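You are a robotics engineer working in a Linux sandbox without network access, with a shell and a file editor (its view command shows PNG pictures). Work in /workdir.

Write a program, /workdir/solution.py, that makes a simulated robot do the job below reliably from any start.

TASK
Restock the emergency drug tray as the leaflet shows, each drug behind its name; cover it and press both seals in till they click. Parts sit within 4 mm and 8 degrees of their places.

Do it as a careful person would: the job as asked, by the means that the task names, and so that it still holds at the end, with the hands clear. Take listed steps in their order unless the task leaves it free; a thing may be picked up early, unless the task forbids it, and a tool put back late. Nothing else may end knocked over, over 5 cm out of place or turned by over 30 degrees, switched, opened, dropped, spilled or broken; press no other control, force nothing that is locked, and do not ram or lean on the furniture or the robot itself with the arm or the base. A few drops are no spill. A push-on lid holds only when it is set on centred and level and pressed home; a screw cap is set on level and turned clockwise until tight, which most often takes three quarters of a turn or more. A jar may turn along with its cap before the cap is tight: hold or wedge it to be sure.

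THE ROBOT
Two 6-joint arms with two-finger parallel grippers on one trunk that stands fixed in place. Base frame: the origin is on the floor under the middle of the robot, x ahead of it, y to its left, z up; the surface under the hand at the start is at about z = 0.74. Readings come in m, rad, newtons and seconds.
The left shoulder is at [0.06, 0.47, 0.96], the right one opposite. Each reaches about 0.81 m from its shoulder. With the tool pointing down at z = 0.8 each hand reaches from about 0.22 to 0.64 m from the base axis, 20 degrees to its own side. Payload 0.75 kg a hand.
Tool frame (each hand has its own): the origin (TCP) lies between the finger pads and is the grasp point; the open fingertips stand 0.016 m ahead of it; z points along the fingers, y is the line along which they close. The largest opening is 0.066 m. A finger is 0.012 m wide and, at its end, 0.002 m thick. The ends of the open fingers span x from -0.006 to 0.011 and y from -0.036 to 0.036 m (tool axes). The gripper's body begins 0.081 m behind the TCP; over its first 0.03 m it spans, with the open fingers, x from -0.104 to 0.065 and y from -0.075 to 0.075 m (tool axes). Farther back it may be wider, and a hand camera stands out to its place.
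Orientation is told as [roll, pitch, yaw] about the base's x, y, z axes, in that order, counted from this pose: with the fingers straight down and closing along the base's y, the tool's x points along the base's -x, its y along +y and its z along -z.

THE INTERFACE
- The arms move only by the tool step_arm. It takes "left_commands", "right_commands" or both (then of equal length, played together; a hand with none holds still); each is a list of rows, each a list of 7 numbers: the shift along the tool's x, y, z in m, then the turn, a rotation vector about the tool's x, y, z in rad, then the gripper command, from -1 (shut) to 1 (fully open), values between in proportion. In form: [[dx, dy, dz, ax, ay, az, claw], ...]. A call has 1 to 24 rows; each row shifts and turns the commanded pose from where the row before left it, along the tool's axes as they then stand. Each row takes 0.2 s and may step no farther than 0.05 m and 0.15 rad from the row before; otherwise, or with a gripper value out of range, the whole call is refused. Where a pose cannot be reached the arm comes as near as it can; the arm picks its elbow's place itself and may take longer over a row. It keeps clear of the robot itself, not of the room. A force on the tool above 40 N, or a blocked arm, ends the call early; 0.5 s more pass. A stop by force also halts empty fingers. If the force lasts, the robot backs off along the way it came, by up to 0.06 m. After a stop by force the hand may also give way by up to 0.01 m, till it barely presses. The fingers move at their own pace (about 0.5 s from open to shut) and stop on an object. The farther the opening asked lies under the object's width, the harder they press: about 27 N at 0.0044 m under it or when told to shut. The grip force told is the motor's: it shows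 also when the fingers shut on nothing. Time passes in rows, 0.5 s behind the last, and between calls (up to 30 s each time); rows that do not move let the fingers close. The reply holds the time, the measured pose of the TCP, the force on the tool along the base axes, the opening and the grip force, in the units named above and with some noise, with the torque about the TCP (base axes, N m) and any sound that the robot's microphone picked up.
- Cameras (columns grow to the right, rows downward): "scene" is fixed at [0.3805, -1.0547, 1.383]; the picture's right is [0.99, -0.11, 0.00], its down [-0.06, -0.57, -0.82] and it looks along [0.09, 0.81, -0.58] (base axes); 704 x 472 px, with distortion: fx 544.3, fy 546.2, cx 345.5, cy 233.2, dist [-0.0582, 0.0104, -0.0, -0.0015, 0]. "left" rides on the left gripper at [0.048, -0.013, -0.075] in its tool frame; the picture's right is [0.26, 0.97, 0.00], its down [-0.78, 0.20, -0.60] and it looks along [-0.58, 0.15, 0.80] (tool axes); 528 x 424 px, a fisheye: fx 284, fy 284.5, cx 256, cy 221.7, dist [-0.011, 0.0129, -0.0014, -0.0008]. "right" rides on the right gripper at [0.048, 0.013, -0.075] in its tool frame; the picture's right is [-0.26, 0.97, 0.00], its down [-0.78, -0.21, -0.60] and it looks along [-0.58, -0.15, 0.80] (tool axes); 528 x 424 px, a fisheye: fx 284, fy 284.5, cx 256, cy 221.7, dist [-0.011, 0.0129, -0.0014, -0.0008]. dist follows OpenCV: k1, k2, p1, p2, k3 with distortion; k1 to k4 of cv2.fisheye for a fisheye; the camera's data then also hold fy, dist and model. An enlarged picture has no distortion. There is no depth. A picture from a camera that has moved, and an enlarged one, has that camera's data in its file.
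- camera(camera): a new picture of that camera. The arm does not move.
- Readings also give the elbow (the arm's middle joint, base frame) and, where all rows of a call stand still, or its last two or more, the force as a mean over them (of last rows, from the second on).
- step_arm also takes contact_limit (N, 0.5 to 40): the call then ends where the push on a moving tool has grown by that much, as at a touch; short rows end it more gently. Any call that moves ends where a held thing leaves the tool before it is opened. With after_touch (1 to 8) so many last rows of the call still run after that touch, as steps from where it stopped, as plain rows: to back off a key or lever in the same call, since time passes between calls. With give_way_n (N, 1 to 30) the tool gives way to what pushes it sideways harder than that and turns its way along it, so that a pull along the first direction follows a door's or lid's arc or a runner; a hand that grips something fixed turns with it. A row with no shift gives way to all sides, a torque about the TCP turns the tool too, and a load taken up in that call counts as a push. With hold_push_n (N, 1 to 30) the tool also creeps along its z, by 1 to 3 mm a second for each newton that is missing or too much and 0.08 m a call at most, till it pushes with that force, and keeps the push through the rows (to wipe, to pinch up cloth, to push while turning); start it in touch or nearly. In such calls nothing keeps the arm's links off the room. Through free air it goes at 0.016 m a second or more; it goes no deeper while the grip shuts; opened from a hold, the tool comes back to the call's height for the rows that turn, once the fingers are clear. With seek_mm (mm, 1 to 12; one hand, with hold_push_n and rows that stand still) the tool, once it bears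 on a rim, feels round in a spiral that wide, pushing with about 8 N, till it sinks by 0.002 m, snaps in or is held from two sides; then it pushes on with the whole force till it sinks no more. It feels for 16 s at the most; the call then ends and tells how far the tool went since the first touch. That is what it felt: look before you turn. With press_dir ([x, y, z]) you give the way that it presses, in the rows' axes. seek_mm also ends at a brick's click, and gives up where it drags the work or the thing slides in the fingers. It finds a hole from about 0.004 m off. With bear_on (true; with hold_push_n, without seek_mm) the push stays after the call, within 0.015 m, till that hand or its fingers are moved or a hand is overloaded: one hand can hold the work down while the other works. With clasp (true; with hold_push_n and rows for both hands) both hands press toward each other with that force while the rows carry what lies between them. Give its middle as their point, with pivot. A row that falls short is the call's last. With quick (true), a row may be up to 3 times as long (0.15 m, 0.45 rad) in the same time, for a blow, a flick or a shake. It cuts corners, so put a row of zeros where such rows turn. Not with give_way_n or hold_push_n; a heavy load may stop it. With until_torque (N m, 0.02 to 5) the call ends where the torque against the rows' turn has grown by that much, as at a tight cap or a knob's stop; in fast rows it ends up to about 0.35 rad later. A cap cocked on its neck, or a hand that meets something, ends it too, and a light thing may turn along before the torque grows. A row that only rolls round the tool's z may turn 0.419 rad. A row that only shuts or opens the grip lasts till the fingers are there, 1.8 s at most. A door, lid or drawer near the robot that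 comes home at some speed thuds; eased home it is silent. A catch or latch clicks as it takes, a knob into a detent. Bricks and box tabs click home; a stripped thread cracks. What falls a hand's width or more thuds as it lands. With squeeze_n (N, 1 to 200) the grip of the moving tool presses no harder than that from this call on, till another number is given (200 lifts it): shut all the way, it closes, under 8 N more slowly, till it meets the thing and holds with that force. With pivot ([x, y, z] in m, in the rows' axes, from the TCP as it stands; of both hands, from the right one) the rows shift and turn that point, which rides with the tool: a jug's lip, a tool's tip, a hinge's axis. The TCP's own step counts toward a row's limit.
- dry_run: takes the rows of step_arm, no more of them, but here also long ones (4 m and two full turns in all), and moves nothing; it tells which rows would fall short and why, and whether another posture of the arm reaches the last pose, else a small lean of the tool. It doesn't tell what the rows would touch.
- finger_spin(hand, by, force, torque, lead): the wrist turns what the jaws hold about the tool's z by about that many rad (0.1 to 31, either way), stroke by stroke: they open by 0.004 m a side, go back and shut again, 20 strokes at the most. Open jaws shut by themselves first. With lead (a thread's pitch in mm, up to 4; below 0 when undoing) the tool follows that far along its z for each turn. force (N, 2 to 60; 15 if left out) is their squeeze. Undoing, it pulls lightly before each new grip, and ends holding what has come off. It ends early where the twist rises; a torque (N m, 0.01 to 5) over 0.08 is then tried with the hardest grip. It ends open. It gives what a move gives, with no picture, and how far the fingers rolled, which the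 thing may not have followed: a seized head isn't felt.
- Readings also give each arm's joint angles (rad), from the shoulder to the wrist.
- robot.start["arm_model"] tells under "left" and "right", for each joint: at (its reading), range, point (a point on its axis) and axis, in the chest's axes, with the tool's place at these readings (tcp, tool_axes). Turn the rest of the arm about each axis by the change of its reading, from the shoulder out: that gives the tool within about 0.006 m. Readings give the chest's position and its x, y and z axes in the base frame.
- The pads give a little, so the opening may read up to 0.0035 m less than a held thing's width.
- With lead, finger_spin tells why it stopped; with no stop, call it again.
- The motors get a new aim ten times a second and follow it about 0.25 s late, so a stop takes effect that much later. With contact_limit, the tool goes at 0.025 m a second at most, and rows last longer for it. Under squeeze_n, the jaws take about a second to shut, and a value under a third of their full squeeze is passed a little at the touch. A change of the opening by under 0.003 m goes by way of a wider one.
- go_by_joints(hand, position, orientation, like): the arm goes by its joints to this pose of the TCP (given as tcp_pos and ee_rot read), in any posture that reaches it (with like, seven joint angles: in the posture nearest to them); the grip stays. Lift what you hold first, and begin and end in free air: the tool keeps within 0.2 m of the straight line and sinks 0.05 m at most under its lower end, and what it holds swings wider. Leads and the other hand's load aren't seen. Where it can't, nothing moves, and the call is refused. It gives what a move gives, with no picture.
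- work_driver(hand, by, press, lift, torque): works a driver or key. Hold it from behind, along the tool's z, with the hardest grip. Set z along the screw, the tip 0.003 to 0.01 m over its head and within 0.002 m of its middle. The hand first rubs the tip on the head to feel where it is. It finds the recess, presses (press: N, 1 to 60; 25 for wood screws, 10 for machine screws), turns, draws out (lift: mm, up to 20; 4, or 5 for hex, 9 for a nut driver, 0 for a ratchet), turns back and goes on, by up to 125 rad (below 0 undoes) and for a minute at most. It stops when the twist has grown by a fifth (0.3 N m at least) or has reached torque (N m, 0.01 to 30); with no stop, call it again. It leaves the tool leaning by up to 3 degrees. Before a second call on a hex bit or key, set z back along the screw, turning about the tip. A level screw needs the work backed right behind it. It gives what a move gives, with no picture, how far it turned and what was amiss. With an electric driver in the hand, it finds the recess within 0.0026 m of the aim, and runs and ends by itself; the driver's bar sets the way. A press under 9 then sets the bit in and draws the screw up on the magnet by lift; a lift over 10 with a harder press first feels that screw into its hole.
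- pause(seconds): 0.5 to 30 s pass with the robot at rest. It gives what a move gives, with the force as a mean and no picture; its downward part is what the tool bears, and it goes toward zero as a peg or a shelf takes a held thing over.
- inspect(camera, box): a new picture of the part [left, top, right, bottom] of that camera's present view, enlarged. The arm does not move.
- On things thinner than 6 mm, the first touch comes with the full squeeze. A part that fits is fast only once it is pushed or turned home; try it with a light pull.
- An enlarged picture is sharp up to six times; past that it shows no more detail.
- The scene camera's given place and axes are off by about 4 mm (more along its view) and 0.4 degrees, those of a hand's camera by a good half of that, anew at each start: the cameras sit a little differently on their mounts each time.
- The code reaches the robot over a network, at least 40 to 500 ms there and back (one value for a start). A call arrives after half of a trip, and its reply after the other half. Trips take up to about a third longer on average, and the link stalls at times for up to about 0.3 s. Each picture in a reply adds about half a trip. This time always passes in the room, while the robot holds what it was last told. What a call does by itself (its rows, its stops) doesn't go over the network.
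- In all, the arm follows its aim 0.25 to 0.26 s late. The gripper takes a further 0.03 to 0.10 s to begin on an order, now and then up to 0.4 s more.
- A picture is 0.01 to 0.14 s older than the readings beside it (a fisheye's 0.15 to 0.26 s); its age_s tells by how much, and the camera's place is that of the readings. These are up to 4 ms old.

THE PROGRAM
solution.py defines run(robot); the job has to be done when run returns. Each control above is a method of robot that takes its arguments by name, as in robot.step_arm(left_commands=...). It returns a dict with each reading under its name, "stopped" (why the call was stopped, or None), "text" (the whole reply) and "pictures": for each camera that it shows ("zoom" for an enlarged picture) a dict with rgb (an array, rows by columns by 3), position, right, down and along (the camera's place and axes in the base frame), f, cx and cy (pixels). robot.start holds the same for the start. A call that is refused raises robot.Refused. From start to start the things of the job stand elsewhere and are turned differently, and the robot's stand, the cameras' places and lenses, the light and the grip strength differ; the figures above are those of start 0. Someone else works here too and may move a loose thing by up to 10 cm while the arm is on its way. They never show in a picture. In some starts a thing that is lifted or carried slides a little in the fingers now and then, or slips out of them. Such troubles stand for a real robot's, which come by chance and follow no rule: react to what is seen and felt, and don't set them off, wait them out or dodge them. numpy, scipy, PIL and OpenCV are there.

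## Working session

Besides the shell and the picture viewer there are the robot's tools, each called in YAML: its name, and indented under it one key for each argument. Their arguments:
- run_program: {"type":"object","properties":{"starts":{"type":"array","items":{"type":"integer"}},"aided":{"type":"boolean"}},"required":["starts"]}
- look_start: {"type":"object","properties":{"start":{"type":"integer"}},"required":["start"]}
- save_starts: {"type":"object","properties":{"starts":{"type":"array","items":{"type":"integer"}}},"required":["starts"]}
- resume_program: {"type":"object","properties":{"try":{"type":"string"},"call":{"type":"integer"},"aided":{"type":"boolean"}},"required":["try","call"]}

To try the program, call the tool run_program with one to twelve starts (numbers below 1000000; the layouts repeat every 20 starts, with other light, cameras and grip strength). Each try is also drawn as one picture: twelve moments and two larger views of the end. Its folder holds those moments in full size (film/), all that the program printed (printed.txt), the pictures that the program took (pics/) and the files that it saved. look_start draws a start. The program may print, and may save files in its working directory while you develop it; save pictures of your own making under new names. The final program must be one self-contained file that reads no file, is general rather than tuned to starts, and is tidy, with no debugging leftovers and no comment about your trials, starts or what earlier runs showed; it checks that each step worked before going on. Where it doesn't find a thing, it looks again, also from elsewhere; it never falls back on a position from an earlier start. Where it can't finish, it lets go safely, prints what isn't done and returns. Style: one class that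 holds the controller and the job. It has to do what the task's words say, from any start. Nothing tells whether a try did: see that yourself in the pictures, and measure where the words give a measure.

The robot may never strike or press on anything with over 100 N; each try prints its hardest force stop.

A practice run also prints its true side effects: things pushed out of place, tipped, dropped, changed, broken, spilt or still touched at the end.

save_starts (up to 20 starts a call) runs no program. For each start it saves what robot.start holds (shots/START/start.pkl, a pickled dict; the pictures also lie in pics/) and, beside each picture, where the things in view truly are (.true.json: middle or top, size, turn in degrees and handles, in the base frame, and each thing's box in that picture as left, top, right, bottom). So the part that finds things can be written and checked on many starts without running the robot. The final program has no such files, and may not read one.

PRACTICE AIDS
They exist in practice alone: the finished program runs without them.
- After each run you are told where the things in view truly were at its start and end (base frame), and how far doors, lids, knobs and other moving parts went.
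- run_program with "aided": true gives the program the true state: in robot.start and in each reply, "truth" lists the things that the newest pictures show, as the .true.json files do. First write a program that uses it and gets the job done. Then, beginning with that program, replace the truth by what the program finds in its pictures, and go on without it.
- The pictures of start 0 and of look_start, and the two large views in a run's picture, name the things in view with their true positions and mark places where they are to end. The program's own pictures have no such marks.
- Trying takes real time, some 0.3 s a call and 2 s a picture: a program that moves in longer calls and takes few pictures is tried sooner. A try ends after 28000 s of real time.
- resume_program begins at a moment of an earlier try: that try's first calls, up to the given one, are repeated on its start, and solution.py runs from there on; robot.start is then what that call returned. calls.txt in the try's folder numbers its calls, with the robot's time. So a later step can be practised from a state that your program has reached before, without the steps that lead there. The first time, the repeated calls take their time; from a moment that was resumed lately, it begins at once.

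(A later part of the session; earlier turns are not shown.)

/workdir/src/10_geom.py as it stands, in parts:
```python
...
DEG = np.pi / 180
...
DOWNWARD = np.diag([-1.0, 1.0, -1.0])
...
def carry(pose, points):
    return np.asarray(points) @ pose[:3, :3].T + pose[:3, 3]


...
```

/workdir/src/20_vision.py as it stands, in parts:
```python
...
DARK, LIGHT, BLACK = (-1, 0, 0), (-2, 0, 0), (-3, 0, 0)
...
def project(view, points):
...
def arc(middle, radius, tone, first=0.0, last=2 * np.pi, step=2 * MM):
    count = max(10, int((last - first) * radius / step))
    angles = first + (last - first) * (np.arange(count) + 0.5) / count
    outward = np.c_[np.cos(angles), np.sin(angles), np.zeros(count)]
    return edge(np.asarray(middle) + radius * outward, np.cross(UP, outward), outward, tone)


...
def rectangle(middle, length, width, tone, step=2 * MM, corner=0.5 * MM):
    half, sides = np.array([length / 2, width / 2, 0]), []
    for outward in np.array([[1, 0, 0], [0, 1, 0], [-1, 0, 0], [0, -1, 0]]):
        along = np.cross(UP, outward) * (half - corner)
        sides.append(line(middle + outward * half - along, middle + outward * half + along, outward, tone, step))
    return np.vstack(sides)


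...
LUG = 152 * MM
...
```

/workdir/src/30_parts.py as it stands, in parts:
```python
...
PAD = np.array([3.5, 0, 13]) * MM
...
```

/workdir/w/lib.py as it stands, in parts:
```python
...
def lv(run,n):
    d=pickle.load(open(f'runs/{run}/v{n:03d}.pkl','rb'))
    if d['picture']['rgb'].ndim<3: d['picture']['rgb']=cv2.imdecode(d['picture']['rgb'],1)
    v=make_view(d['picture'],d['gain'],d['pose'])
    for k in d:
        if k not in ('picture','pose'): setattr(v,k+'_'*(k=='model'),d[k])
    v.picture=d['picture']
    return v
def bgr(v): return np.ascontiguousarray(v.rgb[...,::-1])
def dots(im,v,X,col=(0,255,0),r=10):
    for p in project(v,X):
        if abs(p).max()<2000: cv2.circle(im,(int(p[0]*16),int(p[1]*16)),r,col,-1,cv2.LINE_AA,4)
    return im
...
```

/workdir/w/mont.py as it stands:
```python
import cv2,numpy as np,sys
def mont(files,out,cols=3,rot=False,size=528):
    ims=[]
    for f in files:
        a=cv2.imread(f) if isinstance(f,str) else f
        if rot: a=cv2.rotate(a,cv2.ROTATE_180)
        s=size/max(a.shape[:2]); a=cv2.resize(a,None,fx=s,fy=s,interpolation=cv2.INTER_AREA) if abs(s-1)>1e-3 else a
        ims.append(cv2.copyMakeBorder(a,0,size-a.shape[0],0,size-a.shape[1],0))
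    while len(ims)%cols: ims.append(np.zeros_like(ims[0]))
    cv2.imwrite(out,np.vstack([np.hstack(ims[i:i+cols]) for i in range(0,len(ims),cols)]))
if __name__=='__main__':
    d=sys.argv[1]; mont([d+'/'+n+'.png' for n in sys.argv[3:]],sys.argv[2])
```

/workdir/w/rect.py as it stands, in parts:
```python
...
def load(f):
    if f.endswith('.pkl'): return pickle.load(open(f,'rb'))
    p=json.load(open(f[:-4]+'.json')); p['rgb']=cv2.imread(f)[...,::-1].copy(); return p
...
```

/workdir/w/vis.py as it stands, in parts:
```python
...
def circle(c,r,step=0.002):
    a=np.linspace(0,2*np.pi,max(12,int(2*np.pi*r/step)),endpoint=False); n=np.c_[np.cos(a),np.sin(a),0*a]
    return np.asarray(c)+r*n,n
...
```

```bash
cd /workdir && for s in 0 1; do tail -n +13 runs/012_start$s/out.txt | cut -c1-200 | grep -v '^    '; done
```

```text
[ 22 t38 v11] survey gluc[497, 52, 745] magn[567, 51, 746] nalo[378, 81, 743] nalo[433, 25, 739] amio[432, 136, 746] amio[322, -27, 744] lido[323, 82, 743] lido[378, 27, 743] adre[323, 27, 744] adre[4
[ 29 t55 v12]   home [ 2.2  1.7 -0.6] [-0.5 -4.4 -5.1] [ 1.7 -0.5  1.8]
[ 30 t57 v12]   glide [1.8 1.2 4.7] F [0.9, 1.3, 2.8]
[ 31 t58 v12] seize right glucose [496.2  52.3 744.7] tilt 0.53 head 0.88 gap 41.0 moved [ 0.2  0.2 -0. ]
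[ 35 t63 v13]   load 1 131 0.99 [-0.4  0.1  0.8] [ 0.1  0.1 -0. ]
[ 35 t63 v13]   tray 99 1.0 [-0.4 -0.   0.5] [-0.1  0.1  0.1]
[ 37 t66 v14]   load 1 131 0.99 [-0.  -0.1  0. ] [-0.1  0.1 -0. ]
[ 37 t66 v14]   tray 111 1.0 [ 0.   0.  -0.4] [-0. -0.  0.]
[ 42 t75 v14]   home [1.3 0.1 2.3] [ 0.5 -1.3  0.1] [-0.8 -0.7  0.3] [ 0.6  0.9 -1.5] [ 0.5 -0.6  0.4]
[ 43 t76 v14]   glide [-0.  -0.2  0.1] F [1.0, 0.3, 2.7]
[ 43 t76 v14] inserted glucose head 0.75
[ 44 t78 v14]   glide [-1.2  0.7  0.6] F [-1.0, -0.6, 2.9]
[ 52 t93 v15]   home [ 5.5 -1.8  2. ] [0.6 1.7 1.6] [-1.4  0.8  0.3]
[ 53 t94 v15]   glide [-2.1  0.9  0.9] F [0.6, 0.9, 3.0]
[ 54 t95 v15] seize right amiodarone [322.4 -26.6 746.1] tilt 0.3 head 0.71 gap 22.7 moved [ 0.5 -0.2 -0.2]
[ 58 t101 v16]   load 1 81 0.89 [0.5 1.1 0. ] [ 2.  -1.4 -0. ]
[ 58 t101 v16]   tray 672 0.99 [ 0.4 -0.1  0.3] [-0.   0.  -0.1]
[ 60 t103 v17]   load 1 80 0.88 [0.2 0.2 0.1] [ 0.4 -0.3 -0. ]
[ 60 t103 v17]   tray 372 0.96 [-0.3  0.  -0.2] [-0.  0.  0.]
[ 62 t107 v17]   home [1.2 1.9 0.8] [-0.1  0.1  0.6]
[ 63 t108 v17]   glide [ 0.   0.7 -0.1] F [0.3, -1.7, 2.4]
[ 63 t108 v17] inserted amiodarone head 0.56
[ 64 t109 v17]   glide [-0.4  0.9  0.9] F [0.1, -1.6, 5.1]
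[ 68 t115 v18]   cover 340 0.98 [ 437.1 -575.9  828.5] [  -0.4    0.3 -178.5]
[ 70 t117 v19]   cover 269 0.92 [ 437.6 -576.1  828.2] [0.4 0.  1.4]
[ 73 t122 v19]   home [ 1.1  3.9 -0.4] [ 0.4  1.2 -1. ]
[ 74 t123 v19]   glide [ 0.   1.2 -0.3] F [0.7, -1.4, 2.8]
[ 75 t124 v19] seize right cover [ 437.6 -576.1  828.2] tilt 0.11 head 0.04 gap 15.0 moved [ 0.  -0.4 -0.7]
[ 79 t130 v20]   load 1 170 0.71 [-0.1 -0.3 -0.2] [-0.3 -0.3  0.3]
[ 79 t130 v20]   tray 544 0.69 [ 0.4 -0.2  0.2] [-0.  0. -0.]
[ 81 t133 v21]   load 1 171 0.72 [-0.  0.  0.] [-0. -0.  0.]
[ 81 t133 v21]   tray 366 0.8 [-0.2  0.1  0.1] [-0.  0. -0.]
[ 86 t142 v21]   home [-0.5 -2.5 -2.4] [ 2.4 -0.6 -0.3] [-0.4  1.7  0.5] [ 1.4 -0.2  0. ] [0.1 0.9 0.5]
[ 87 t144 v21]   glide [-0.4  0.6 -0.2] F [1.1, 0.5, -0.3]
[ 87 t144 v21] inserted cover head 1.44
[ 88 t145 v21]   glide [1.8 1.4 8. ] F [-0.2, -1.8, 14.5]
[ 96 t157 v23] survey gluc[498, 127, 744] magn[567, 51, 746] nalo[378, 81, 743] nalo[433, 26, 739] amio[432, 136, 746] lido[323, 81, 740] lido[378, 27, 743] adre[323, 28, 744] adre[378, -27, 744] adre
[101 t168 v24]   home [-0.1 -2.9  0.9] [-0.3  0.8  0.8]
[102 t169 v24]   glide [-0.3  0.6 -0.2] F [-8.6, 11.0, 4.1]
[103 t170 v24] seize left seal [561.9 -23.7 769.6] tilt 0.82 head -0.17 gap 14.8 moved [-0.  -1.2  0.8]
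[107 t176 v25]   load 1 53 0.85 [-0.1 -2.3  2. ] [1.9 0.3 0. ]
[107 t176 v25]   tray 485 0.8 [ 0.2 -0.9 -0.4] [-0.1 -0.  -0.2]
[109 t180 v26]   load 1 53 0.84 [-0.  -0.2  0.1] [ 0.3 -0.1  0. ]
[109 t180 v26]   tray 326 0.92 [-0.2 -0.2  0.1] [-0.  0.  0.]
[111 t183 v26]   home [-0.5  2.9 -1.3] [ 0.1 -0.4 -0.5]
[112 t184 v26]   glide [ 3.5 -5.3 11.5] F [-8.4, 11.2, 6.3]
Traceback (most recent call last):
  File "solution.py", line 1355, in run
  File "solution.py", line 1255, in put_seal
  File "solution.py", line 1339, in insert
  File "solution.py", line 1168, in insert
  File "solution.py", line 1192, in easiest
RuntimeError: the seal cannot be put in its place as it is held
[112 t184 v26] real 277 cpu 29
[ 22 t39 v11] survey gluc[499, 53, 745] gluc[500, 128, 744] magn[570, 52, 746] nalo[381, 81, 742] nalo[436, 26, 739] amio[434, 137, 747] amio[325, -27, 744] lido[325, 81, 740] lido[381, 27, 744] adre[
[ 28 t55 v12]   home [ 3.  -0.5  0.3] [ 0.1 -1.1 -1.8]
[ 29 t57 v12]   glide [-0.  -0.1  0.3] F [-0.3, -0.2, 1.9]
[ 30 t58 v12] seize right glucose [500.3  52.5 745.8] tilt 0.6 head 0.88 gap 40.9 moved [-0.4  0.2 -1. ]
[ 34 t63 v13]   load 1 122 0.92 [-1.   0.5  0.3] [1.4 1.8 0. ]
[ 34 t63 v13]   tray 101 1.0 [-0.  -0.7  0.4] [-0.1 -0.   0.1]
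[ 36 t66 v14]   load 1 128 0.97 [ 0.  0. -0.] [ 0. -0.  0.]
[ 36 t66 v14]   tray 110 1.0 [0.  0.5 0.1] [ 0.2 -0.1 -0.1]
[ 38 t70 v14]   home [ 1.3 -0.2  1.5] [-0.   0.5  1.2]
[ 39 t70 v14]   glide [-0.6  0.5  0.7] F [1.7, 0.9, 2.2]
[ 39 t70 v14] inserted glucose head 0.95
[ 40 t72 v14]   glide [-0.4  1.2  1.2] F [0.0, 0.2, 3.3]
[ 48 t87 v15]   home [ 2.6 -2.4  0.1] [ 1.9 -0.9  0.4] [ 0.8 -0.3 -0. ]
[ 49 t88 v15]   glide [ 1.4 -0.5 -0.4] F [1.8, 0.3, 2.9]
[ 50 t89 v15] seize right amiodarone [322.6 -27.3 746.3] tilt 0.3 head 0.7 gap 22.8 moved [ 0.1  0.2 -0.9]
[ 54 t95 v16]   load 1 77 0.86 [-0.7  0.  -0. ] [-0.2  0.7 -0. ]
[ 54 t95 v16]   tray 673 0.99 [0.  0.  0.3] [ 0. -0.  0.]
[ 56 t97 v17]   load 1 75 0.87 [0.  0.  0.1] [ 0.1 -0.1  0. ]
[ 56 t97 v17]   tray 371 0.98 [ 0.1 -0.1  0.1] [-0.  0. -0.]
[ 58 t101 v17]   home [1.4 1.1 2.1] [-0.5  0.4 -0.1]
[ 59 t102 v17]   glide [-0.4  0.6  0.3] F [1.8, 0.4, 2.7]
[ 59 t102 v17] inserted amiodarone head 0.76
[ 60 t104 v17]   glide [-0.   0.6  1.4] F [-0.3, -1.3, 4.3]
[ 64 t109 v18]   cover 318 0.96 [ 477.4 -597.3  827.8] [ 0.3 -0.1  3.8]
[ 66 t112 v19]   cover 269 0.92 [ 477.2 -597.6  827.7] [0.5 0.  3.9]
[ 69 t117 v19]   home [ 0.1  2.7 -0.9] [ 0.5  0.8 -2. ]
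[ 70 t118 v19]   glide [-0.1  1.6 -0.6] F [1.5, -0.2, 1.6]
[ 71 t119 v19] seize right cover [ 477.2 -597.6  827.7] tilt 0.1 head 0.07 gap 14.8 moved [-0.1 -0.1 -0.4]
[ 75 t126 v20]   load 1 170 0.71 [ 0.1 -0.5  0.4] [-0.5 -0.3  0.2]
[ 75 t126 v20]   tray 538 0.68 [ 0.   0.2 -0.1] [-0.1  0.1 -0. ]
[ 77 t129 v21]   load 1 169 0.72 [ 0.  0. -0.] [ 0. -0. -0.]
[ 77 t129 v21]   tray 358 0.75 [ 0.  -0.1  0.4] [ 0. -0.  0.]
[ 82 t138 v21]   home [-0.3 -0.8 -0.7] [ 0.6 -1.  -0.1] [-1.   0.7 -0.6] [ 0.8  0.7 -0.5] [-1.1 -0.8 -0.3]
[ 83 t140 v21]   glide [-0.1  0.9 -0.2] F [1.0, 0.0, -0.4]
[ 83 t140 v21] inserted cover head 1.63
[ 84 t141 v21]   glide [0.3 1.9 8.4] F [-0.2, -2.1, 15.1]
[ 92 t153 v23] survey gluc[498, 126, 744] magn[567, 50, 746] nalo[379, 80, 742] nalo[433, 24, 739] amio[433, 135, 747] lido[323, 80, 740] lido[378, 26, 743] adre[323, 27, 744] adre[433, 81, 747] adre[
[ 99 t172 v24]   home [ 2.9 -2.3 -1.2] [1.1 0.9 0.2] [-1.2 -0.4  0.1]
[100 t173 v24]   glide [-0.7  0.6  1.1] F [0.7, 0.1, 1.8]
[101 t174 v24] seize right seal [495.3 -24.6 770.6] tilt 0.3 head 0.7 gap 14.8 moved [-0.3 -0.9 -0.9]
[105 t182 v25]   load 1 54 0.93 [ 0.5 -0.2 -0.2] [-2.3 -1.8 -0. ]
[105 t182 v25]   tray 338 0.6 [0.1 0.8 0.4] [ 0.1 -0.1 -0. ]
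[107 t185 v26]   load 37 32 0.68 [-0.6  0.6  1.3] [4.4 3.5 0. ]
[107 t185 v26]   tray 271 0.78 [-0.   0.2 -0. ] [ 0.  -0.   0.1]
[109 t190 v26]   home [ 4.5  8.4 16.6] [-5.5 11.2 -0.8]
Traceback (most recent call last):
  File "solution.py", line 1355, in run
  File "solution.py", line 1255, in put_seal
  File "solution.py", line 1339, in insert
  File "solution.py", line 1183, in insert
  File "solution.py", line 1322, in home_in
  File "solution.py", line 779, in home_in
RuntimeError: something is in the right hand's way
[109 t190 v26] real 281 cpu 30
```

```bash
cd /workdir && cat > w/a9.py <<'E'
exec(open('w/lib.py').read())
out=[]
for r in ('012_start0','012_start1'):
    for n in (25,26):
        v=lv(r,n); im=bgr(v); C=v.cover
        P=np.vstack([rectangle(np.array([0,0,z]),.268,.188,DARK,.006) for z in (0,-.083)]); dots(im,v,carry(C,P[:,:3]),(0,255,255),14)
        out.append(im)
    fs=sorted(glob.glob(f'runs/{r}/film/*')); a=cv2.imread(fs[-1]); print(fs[-3:],a.shape); out.append(a)
mont(out,'pics/tmp.png',3,size=480)
E
python3 w/a9.py
```

```text
['runs/012_start0/film/09_139s.png', 'runs/012_start0/film/10_166s.png', 'runs/012_start0/film/11_185s.png'] (400, 640, 3)
['runs/012_start1/film/09_141s.png', 'runs/012_start1/film/10_170s.png', 'runs/012_start1/film/11_190s.png'] (400, 640, 3)
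```

View /workdir/pics/tmp.png

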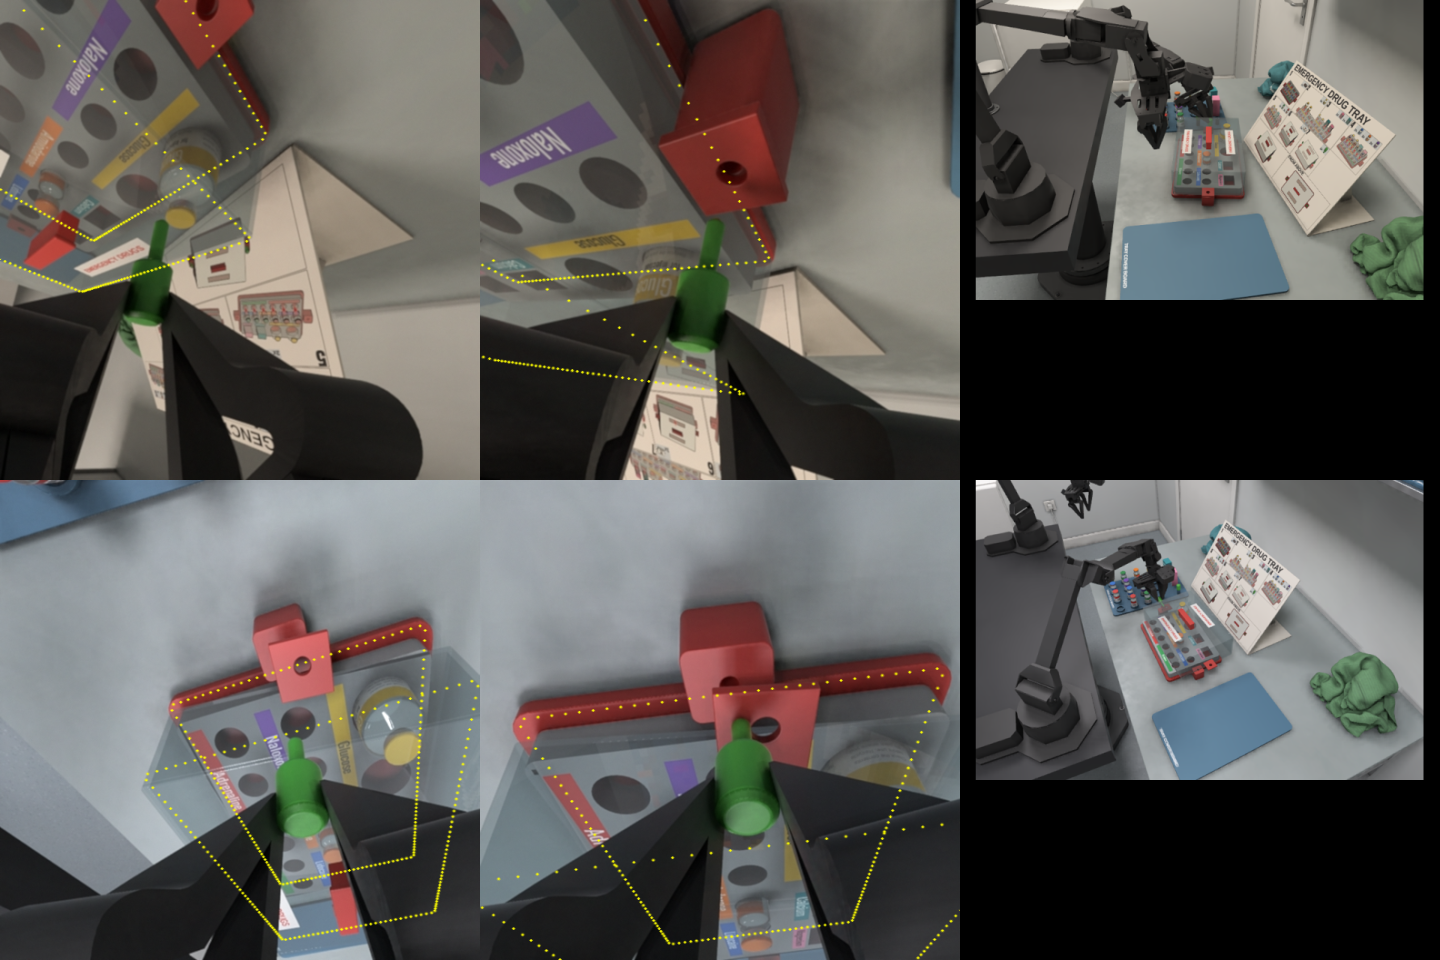

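```bash
cd /workdir && cat > w/a9.py <<'E'
exec(open('w/lib.py').read())
out=[]
for r in ('012_start0','012_start1'):
    out.append(np.ascontiguousarray(np.asarray(pickle.load(open(f'runs/{r}/s1.pkl','rb'))['rgb'])[...,::-1]))
v=lv('012_start0',26); im=bgr(v); T=v.tray
p=project(v,carry(T,[-LUG,0,0])).astype(int); k=4; x0,y0=max(0,p[0]-90),max(0,p[1]-70); im=cv2.resize(im[y0:y0+180,x0:x0+180],None,fx=k,fy=k,interpolation=cv2.INTER_CUBIC)
for P,c in ((arc([-LUG,0,0],.0036,DARK,step=.001),(0,255,255)),(arc([-LUG,0,.004],.005,DARK,step=.001),(255,255,0)),(rectangle(np.array([-.150,0,.004]),.032,.032,DARK),(255,255,0))):
    for q in (project(v,carry(T,P[:,:3]))-[x0,y0]+.5)*k-.5: cv2.circle(im,(int(q[0]),int(q[1])),2,c,-1)
out.append(im); out.append(bgr(lv('012_start1',21)))
mont(out,'pics/tmp.png',2,size=600)
E
python3 w/a9.py
```

```text
(no output)
```

View /workdir/pics/tmp.png

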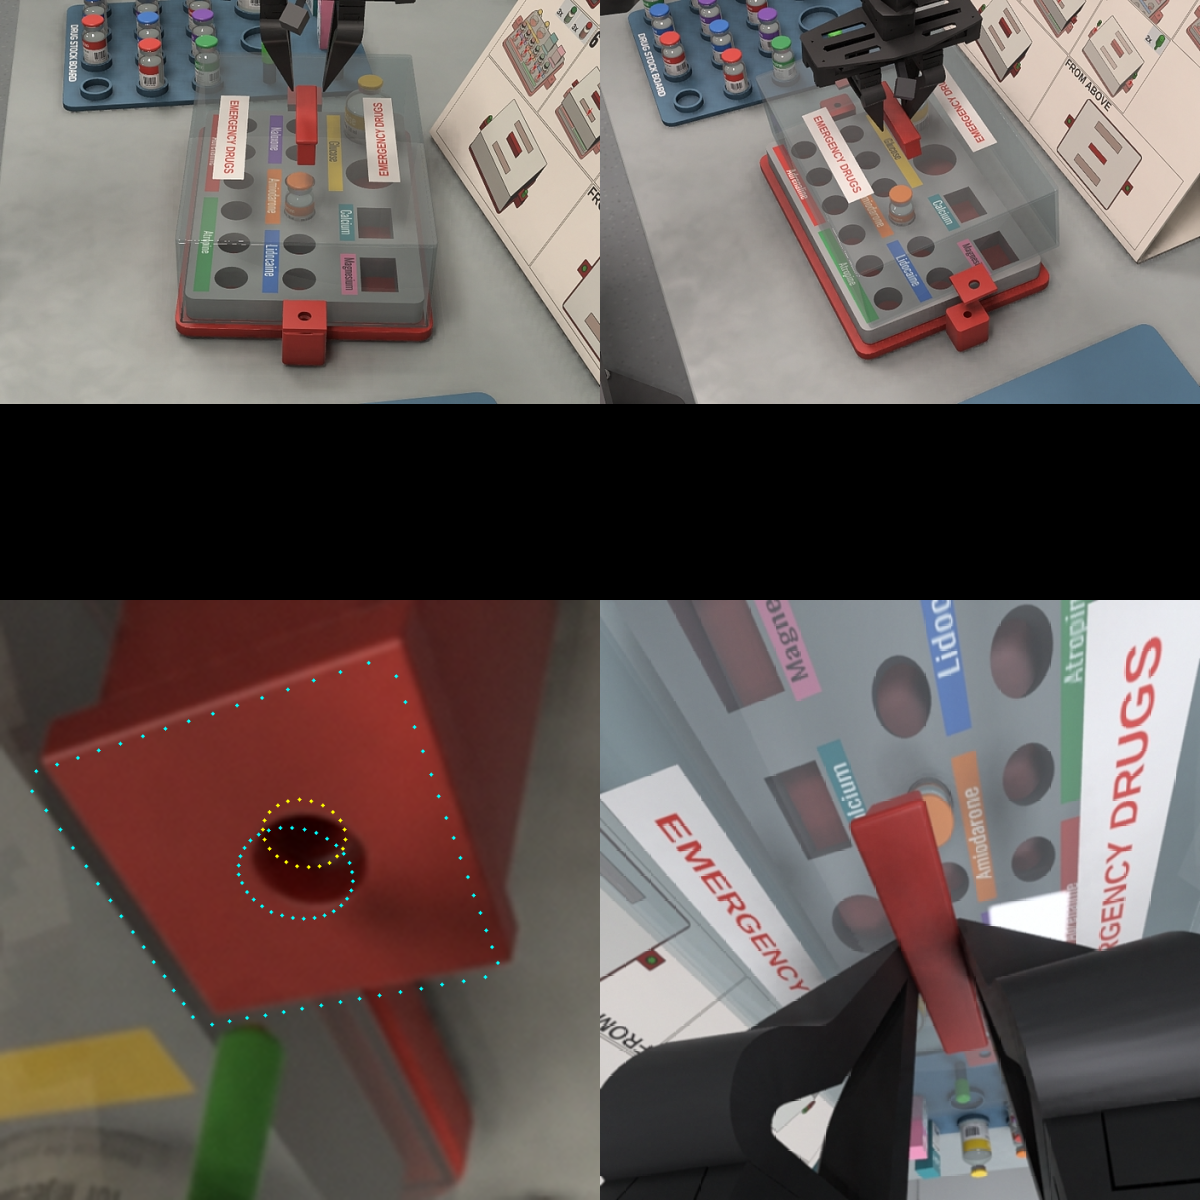

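```bash
cd /workdir && cat > w/lg.py <<'E'
exec(open('w/lib.py').read())
run,side,a,b=sys.argv[1],sys.argv[2],int(sys.argv[3]),int(sys.argv[4])
np.set_printoptions(precision=1)
for l in pickle.load(open(f'runs/{run}/log.pkl','rb')):
    if a<=l['call']<=b:
        r=l[side]; T=r['tool']; print(l['call'],l['t'],carry(T,PAD)*1e3,Rotation.from_matrix(T[:3,:3]@DOWNWARD).as_euler('xyz')/DEG,'cmd-read',(r['cmd'][:3,3]-l[side+'_tcp_pos'])*1e3,l[side+'_contact_force'],l[side+'_wrist_torque'],l[side+'_opening'],l[side+'_finger_force'],l['stopped'] or '')
E
python3 w/lg.py 012_start1 right 82 87; python3 w/lg.py 012_start0 right 86 91;  python3 w/lg.py 012_start0 left 100 112; ls runs/012_start1/film
```

```text
82 138.2 [ 472.9 -274.9  871.6] [ 1.1 -5.4 93.5] cmd-read [-1.7  2.3 -3.4] [0.3, -0.8, -0.7] [-0.08, 0.07, -0.07] 0.0148 21.3 
83 139.5 [ 473.8 -273.4  857.7] [ 1.1 -5.6 93.6] cmd-read [-2.8  0.8 -3.6] [1.0, 0.0, -0.4] [-0.09, 0.04, -0.04] 0.0148 20.9 
84 140.9 [ 473.7 -272.9  844.2] [ 0.8 -5.8 93.8] cmd-read [ -2.8   0.2 -12.1] [-0.2, -2.1, 15.1] [-0.16, 0.25, -0.07] 0.0148 21.3 
85 141.9 [ 473.6 -273.3  837.4] [ 0.7 -5.8 93.7] cmd-read [-2.7  0.7 -5.2] [2.3, 0.8, 4.3] [-0.02, 0.06, -0.07] 0.0228 0.1 
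86 143.6 [ 472.3 -273.1  878.8] [ 1.2 -5.7 94. ] cmd-read [ 4.1  2.7 15.1] [3.0, 0.8, -5.6] [-0.04, 0.07, 0.07] 0.0228 0.1 
86 142.3 [ 498.3 -253.   873. ] [ 0.5 -5.5 82.3] cmd-read [-1.8  0.5 -2.5] [0.2, 0.6, 0.0] [-0.06, 0.12, 0.0] 0.015 27.0 
87 143.5 [ 497.9 -253.3  858.3] [ 0.6 -5.4 82.7] cmd-read [-1.5  0.7 -1.7] [1.1, 0.5, -0.3] [-0.12, 0.1, -0.11] 0.015 26.7 
88 144.9 [ 499.7 -253.3  844.5] [ 0.4 -5.9 82.5] cmd-read [ -3.4   0.8 -10.1] [-0.2, -1.8, 14.5] [-0.3, 0.36, 0.04] 0.015 27.1 
89 146.2 [ 499.8 -252.3  837.8] [ 0.6 -5.9 82.6] cmd-read [-3.6 -0.1 -3.4] [-0.6, -1.0, 2.5] [-0.08, 0.1, -0.03] 0.0229 0.0 
90 147.6 [ 500.2 -251.7  881.5] [ 0.6 -5.9 82.8] cmd-read [ 2.3  2.4 12.9] [0.4, 0.1, -4.2] [0.1, -0.05, 0.05] 0.0229 0.0 
100 166.1 [561.8 -26.6 800.5] [ -0.4 -46.9  -9.7] cmd-read [-1.7 -1.  -0.2] [-8.8, 13.1, 4.3] [-0.01, -0.04, -0.07] 0.029 0.1 
101 167.9 [561.6 -22.9 800.3] [ -0.2 -47.4  -9.8] cmd-read [-1.4 -2.5 -0.7] [-6.1, 8.4, 3.3] [0.05, 0.08, 0.02] 0.029 0.0 
102 169.1 [561.7 -23.1 783.3] [ -0.  -47.2  -9.9] cmd-read [-1.6 -2.3  0.2] [-8.6, 11.0, 4.1] [0.05, 0.07, 0.04] 0.029 0.1 
103 170.1 [561.7 -24.4 784.1] [ -0.5 -47.5  -9.5] cmd-read [-1.6 -1.1 -0.6] [-6.2, 8.6, 2.3] [-0.13, 0.04, -0.01] 0.0148 26.8 
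104 171.8 [560.5 -23.7 817. ] [ -0.4 -47.3  -9.1] cmd-read [ 0.3 -3.8 16.6] [8.6, -11.4, -4.5] [-0.06, -0.07, -0.05] 0.0148 27.0 
105 173.4 [559.1 -23.  909.5] [  0.4 -46.4  -9.6] cmd-read [-0.8 -2.6 22.3] [0.6, -0.4, -4.9] [-0.06, -0.07, 0.01] 0.0148 27.3 
106 176.0 [ 520.2 -104.9  914.7] [ -0.2 -47.3 -67.2] cmd-read [1.1 1.2 0.1] [-11.8, 11.3, 0.4] [-0.04, -0.07, 0.08] 0.0148 27.3 
108 179.6 [ 522.2 -106.9  825.2] [ -1.5 -46.4 -46.5] cmd-read [-2.3 -1.3 -6.5] [-0.7, 0.1, 2.9] [0.12, 0.1, 0.02] 0.0148 27.0 
110 181.6 [ 520.7 -103.   811.3] [ -1.3 -44.6 -46.7] cmd-read [-1.5 -4.4  0.6] [-10.1, 13.6, 2.2] [0.09, 0.09, -0.03] 0.0148 26.9 
111 183.4 [ 521.1 -106.1  812.2] [ -1.3 -45.  -46.8] cmd-read [-1.7 -3.4  0.8] [-9.4, 11.3, 2.8] [0.08, 0.01, -0.01] 0.0148 27.0 
112 184.5 [ 524.1 -110.4  811.7] [ -1.5 -46.5 -46.8] cmd-read [ -4.5   0.5 -11.2] [-8.4, 11.2, 6.3] [0.14, 0.09, 0.02] 0.0148 27.2 
00_0s.png
01_12s.png
02_32s.png
03_44s.png
04_57s.png
05_79s.png
06_90s.png
07_109s.png
08_126s.png
09_141s.png
10_170s.png
11_190s.png
```

```bash
cd /workdir; ls; ls src w runs; wc -l src/*; cat mk.sh
```

```text
__pycache__
mk.sh
pics
runs
shots
solution.py
src
start0
w
runs:
002_start0
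003_start0
004_start0
005_start0
005_start1
005_start2
006_start0
007_start0
008_start0
009_start0
010_start0
010_start1
011_start0
012_start0
012_start1

src:
10_geom.py
20_vision.py
30_parts.py
40_ctl.py

w:
a.png
a7.py
a8.py
a9.py
an1.py
an2.py
an3.py
an4.py
an5.py
an6.py
b.png
base.py
c.png
ctl_v2.py
dev.py
exp.py
exp2.py
exp3.py
kin.py
lagfit.py
lg.py
lib.py
m1.py
m2.py
m3.py
m4.py
m5.py
m6.py
m7.py
m8.py
m9.py
mont.py
old_ctl.py
plan.py
rect.py
scenes0.png
scenes12.png
scenes16.png
scenes4.png
scenes8.png
t1.py
t2.py
t3.py
vis.py
  105 src/10_geom.py
  304 src/20_vision.py
  183 src/30_parts.py
  690 src/40_ctl.py
 1282 total
cat src/[1-9]*.py w/dev.py w/${1:-exp}.py > solution.py && python3 -m py_compile solution.py
```

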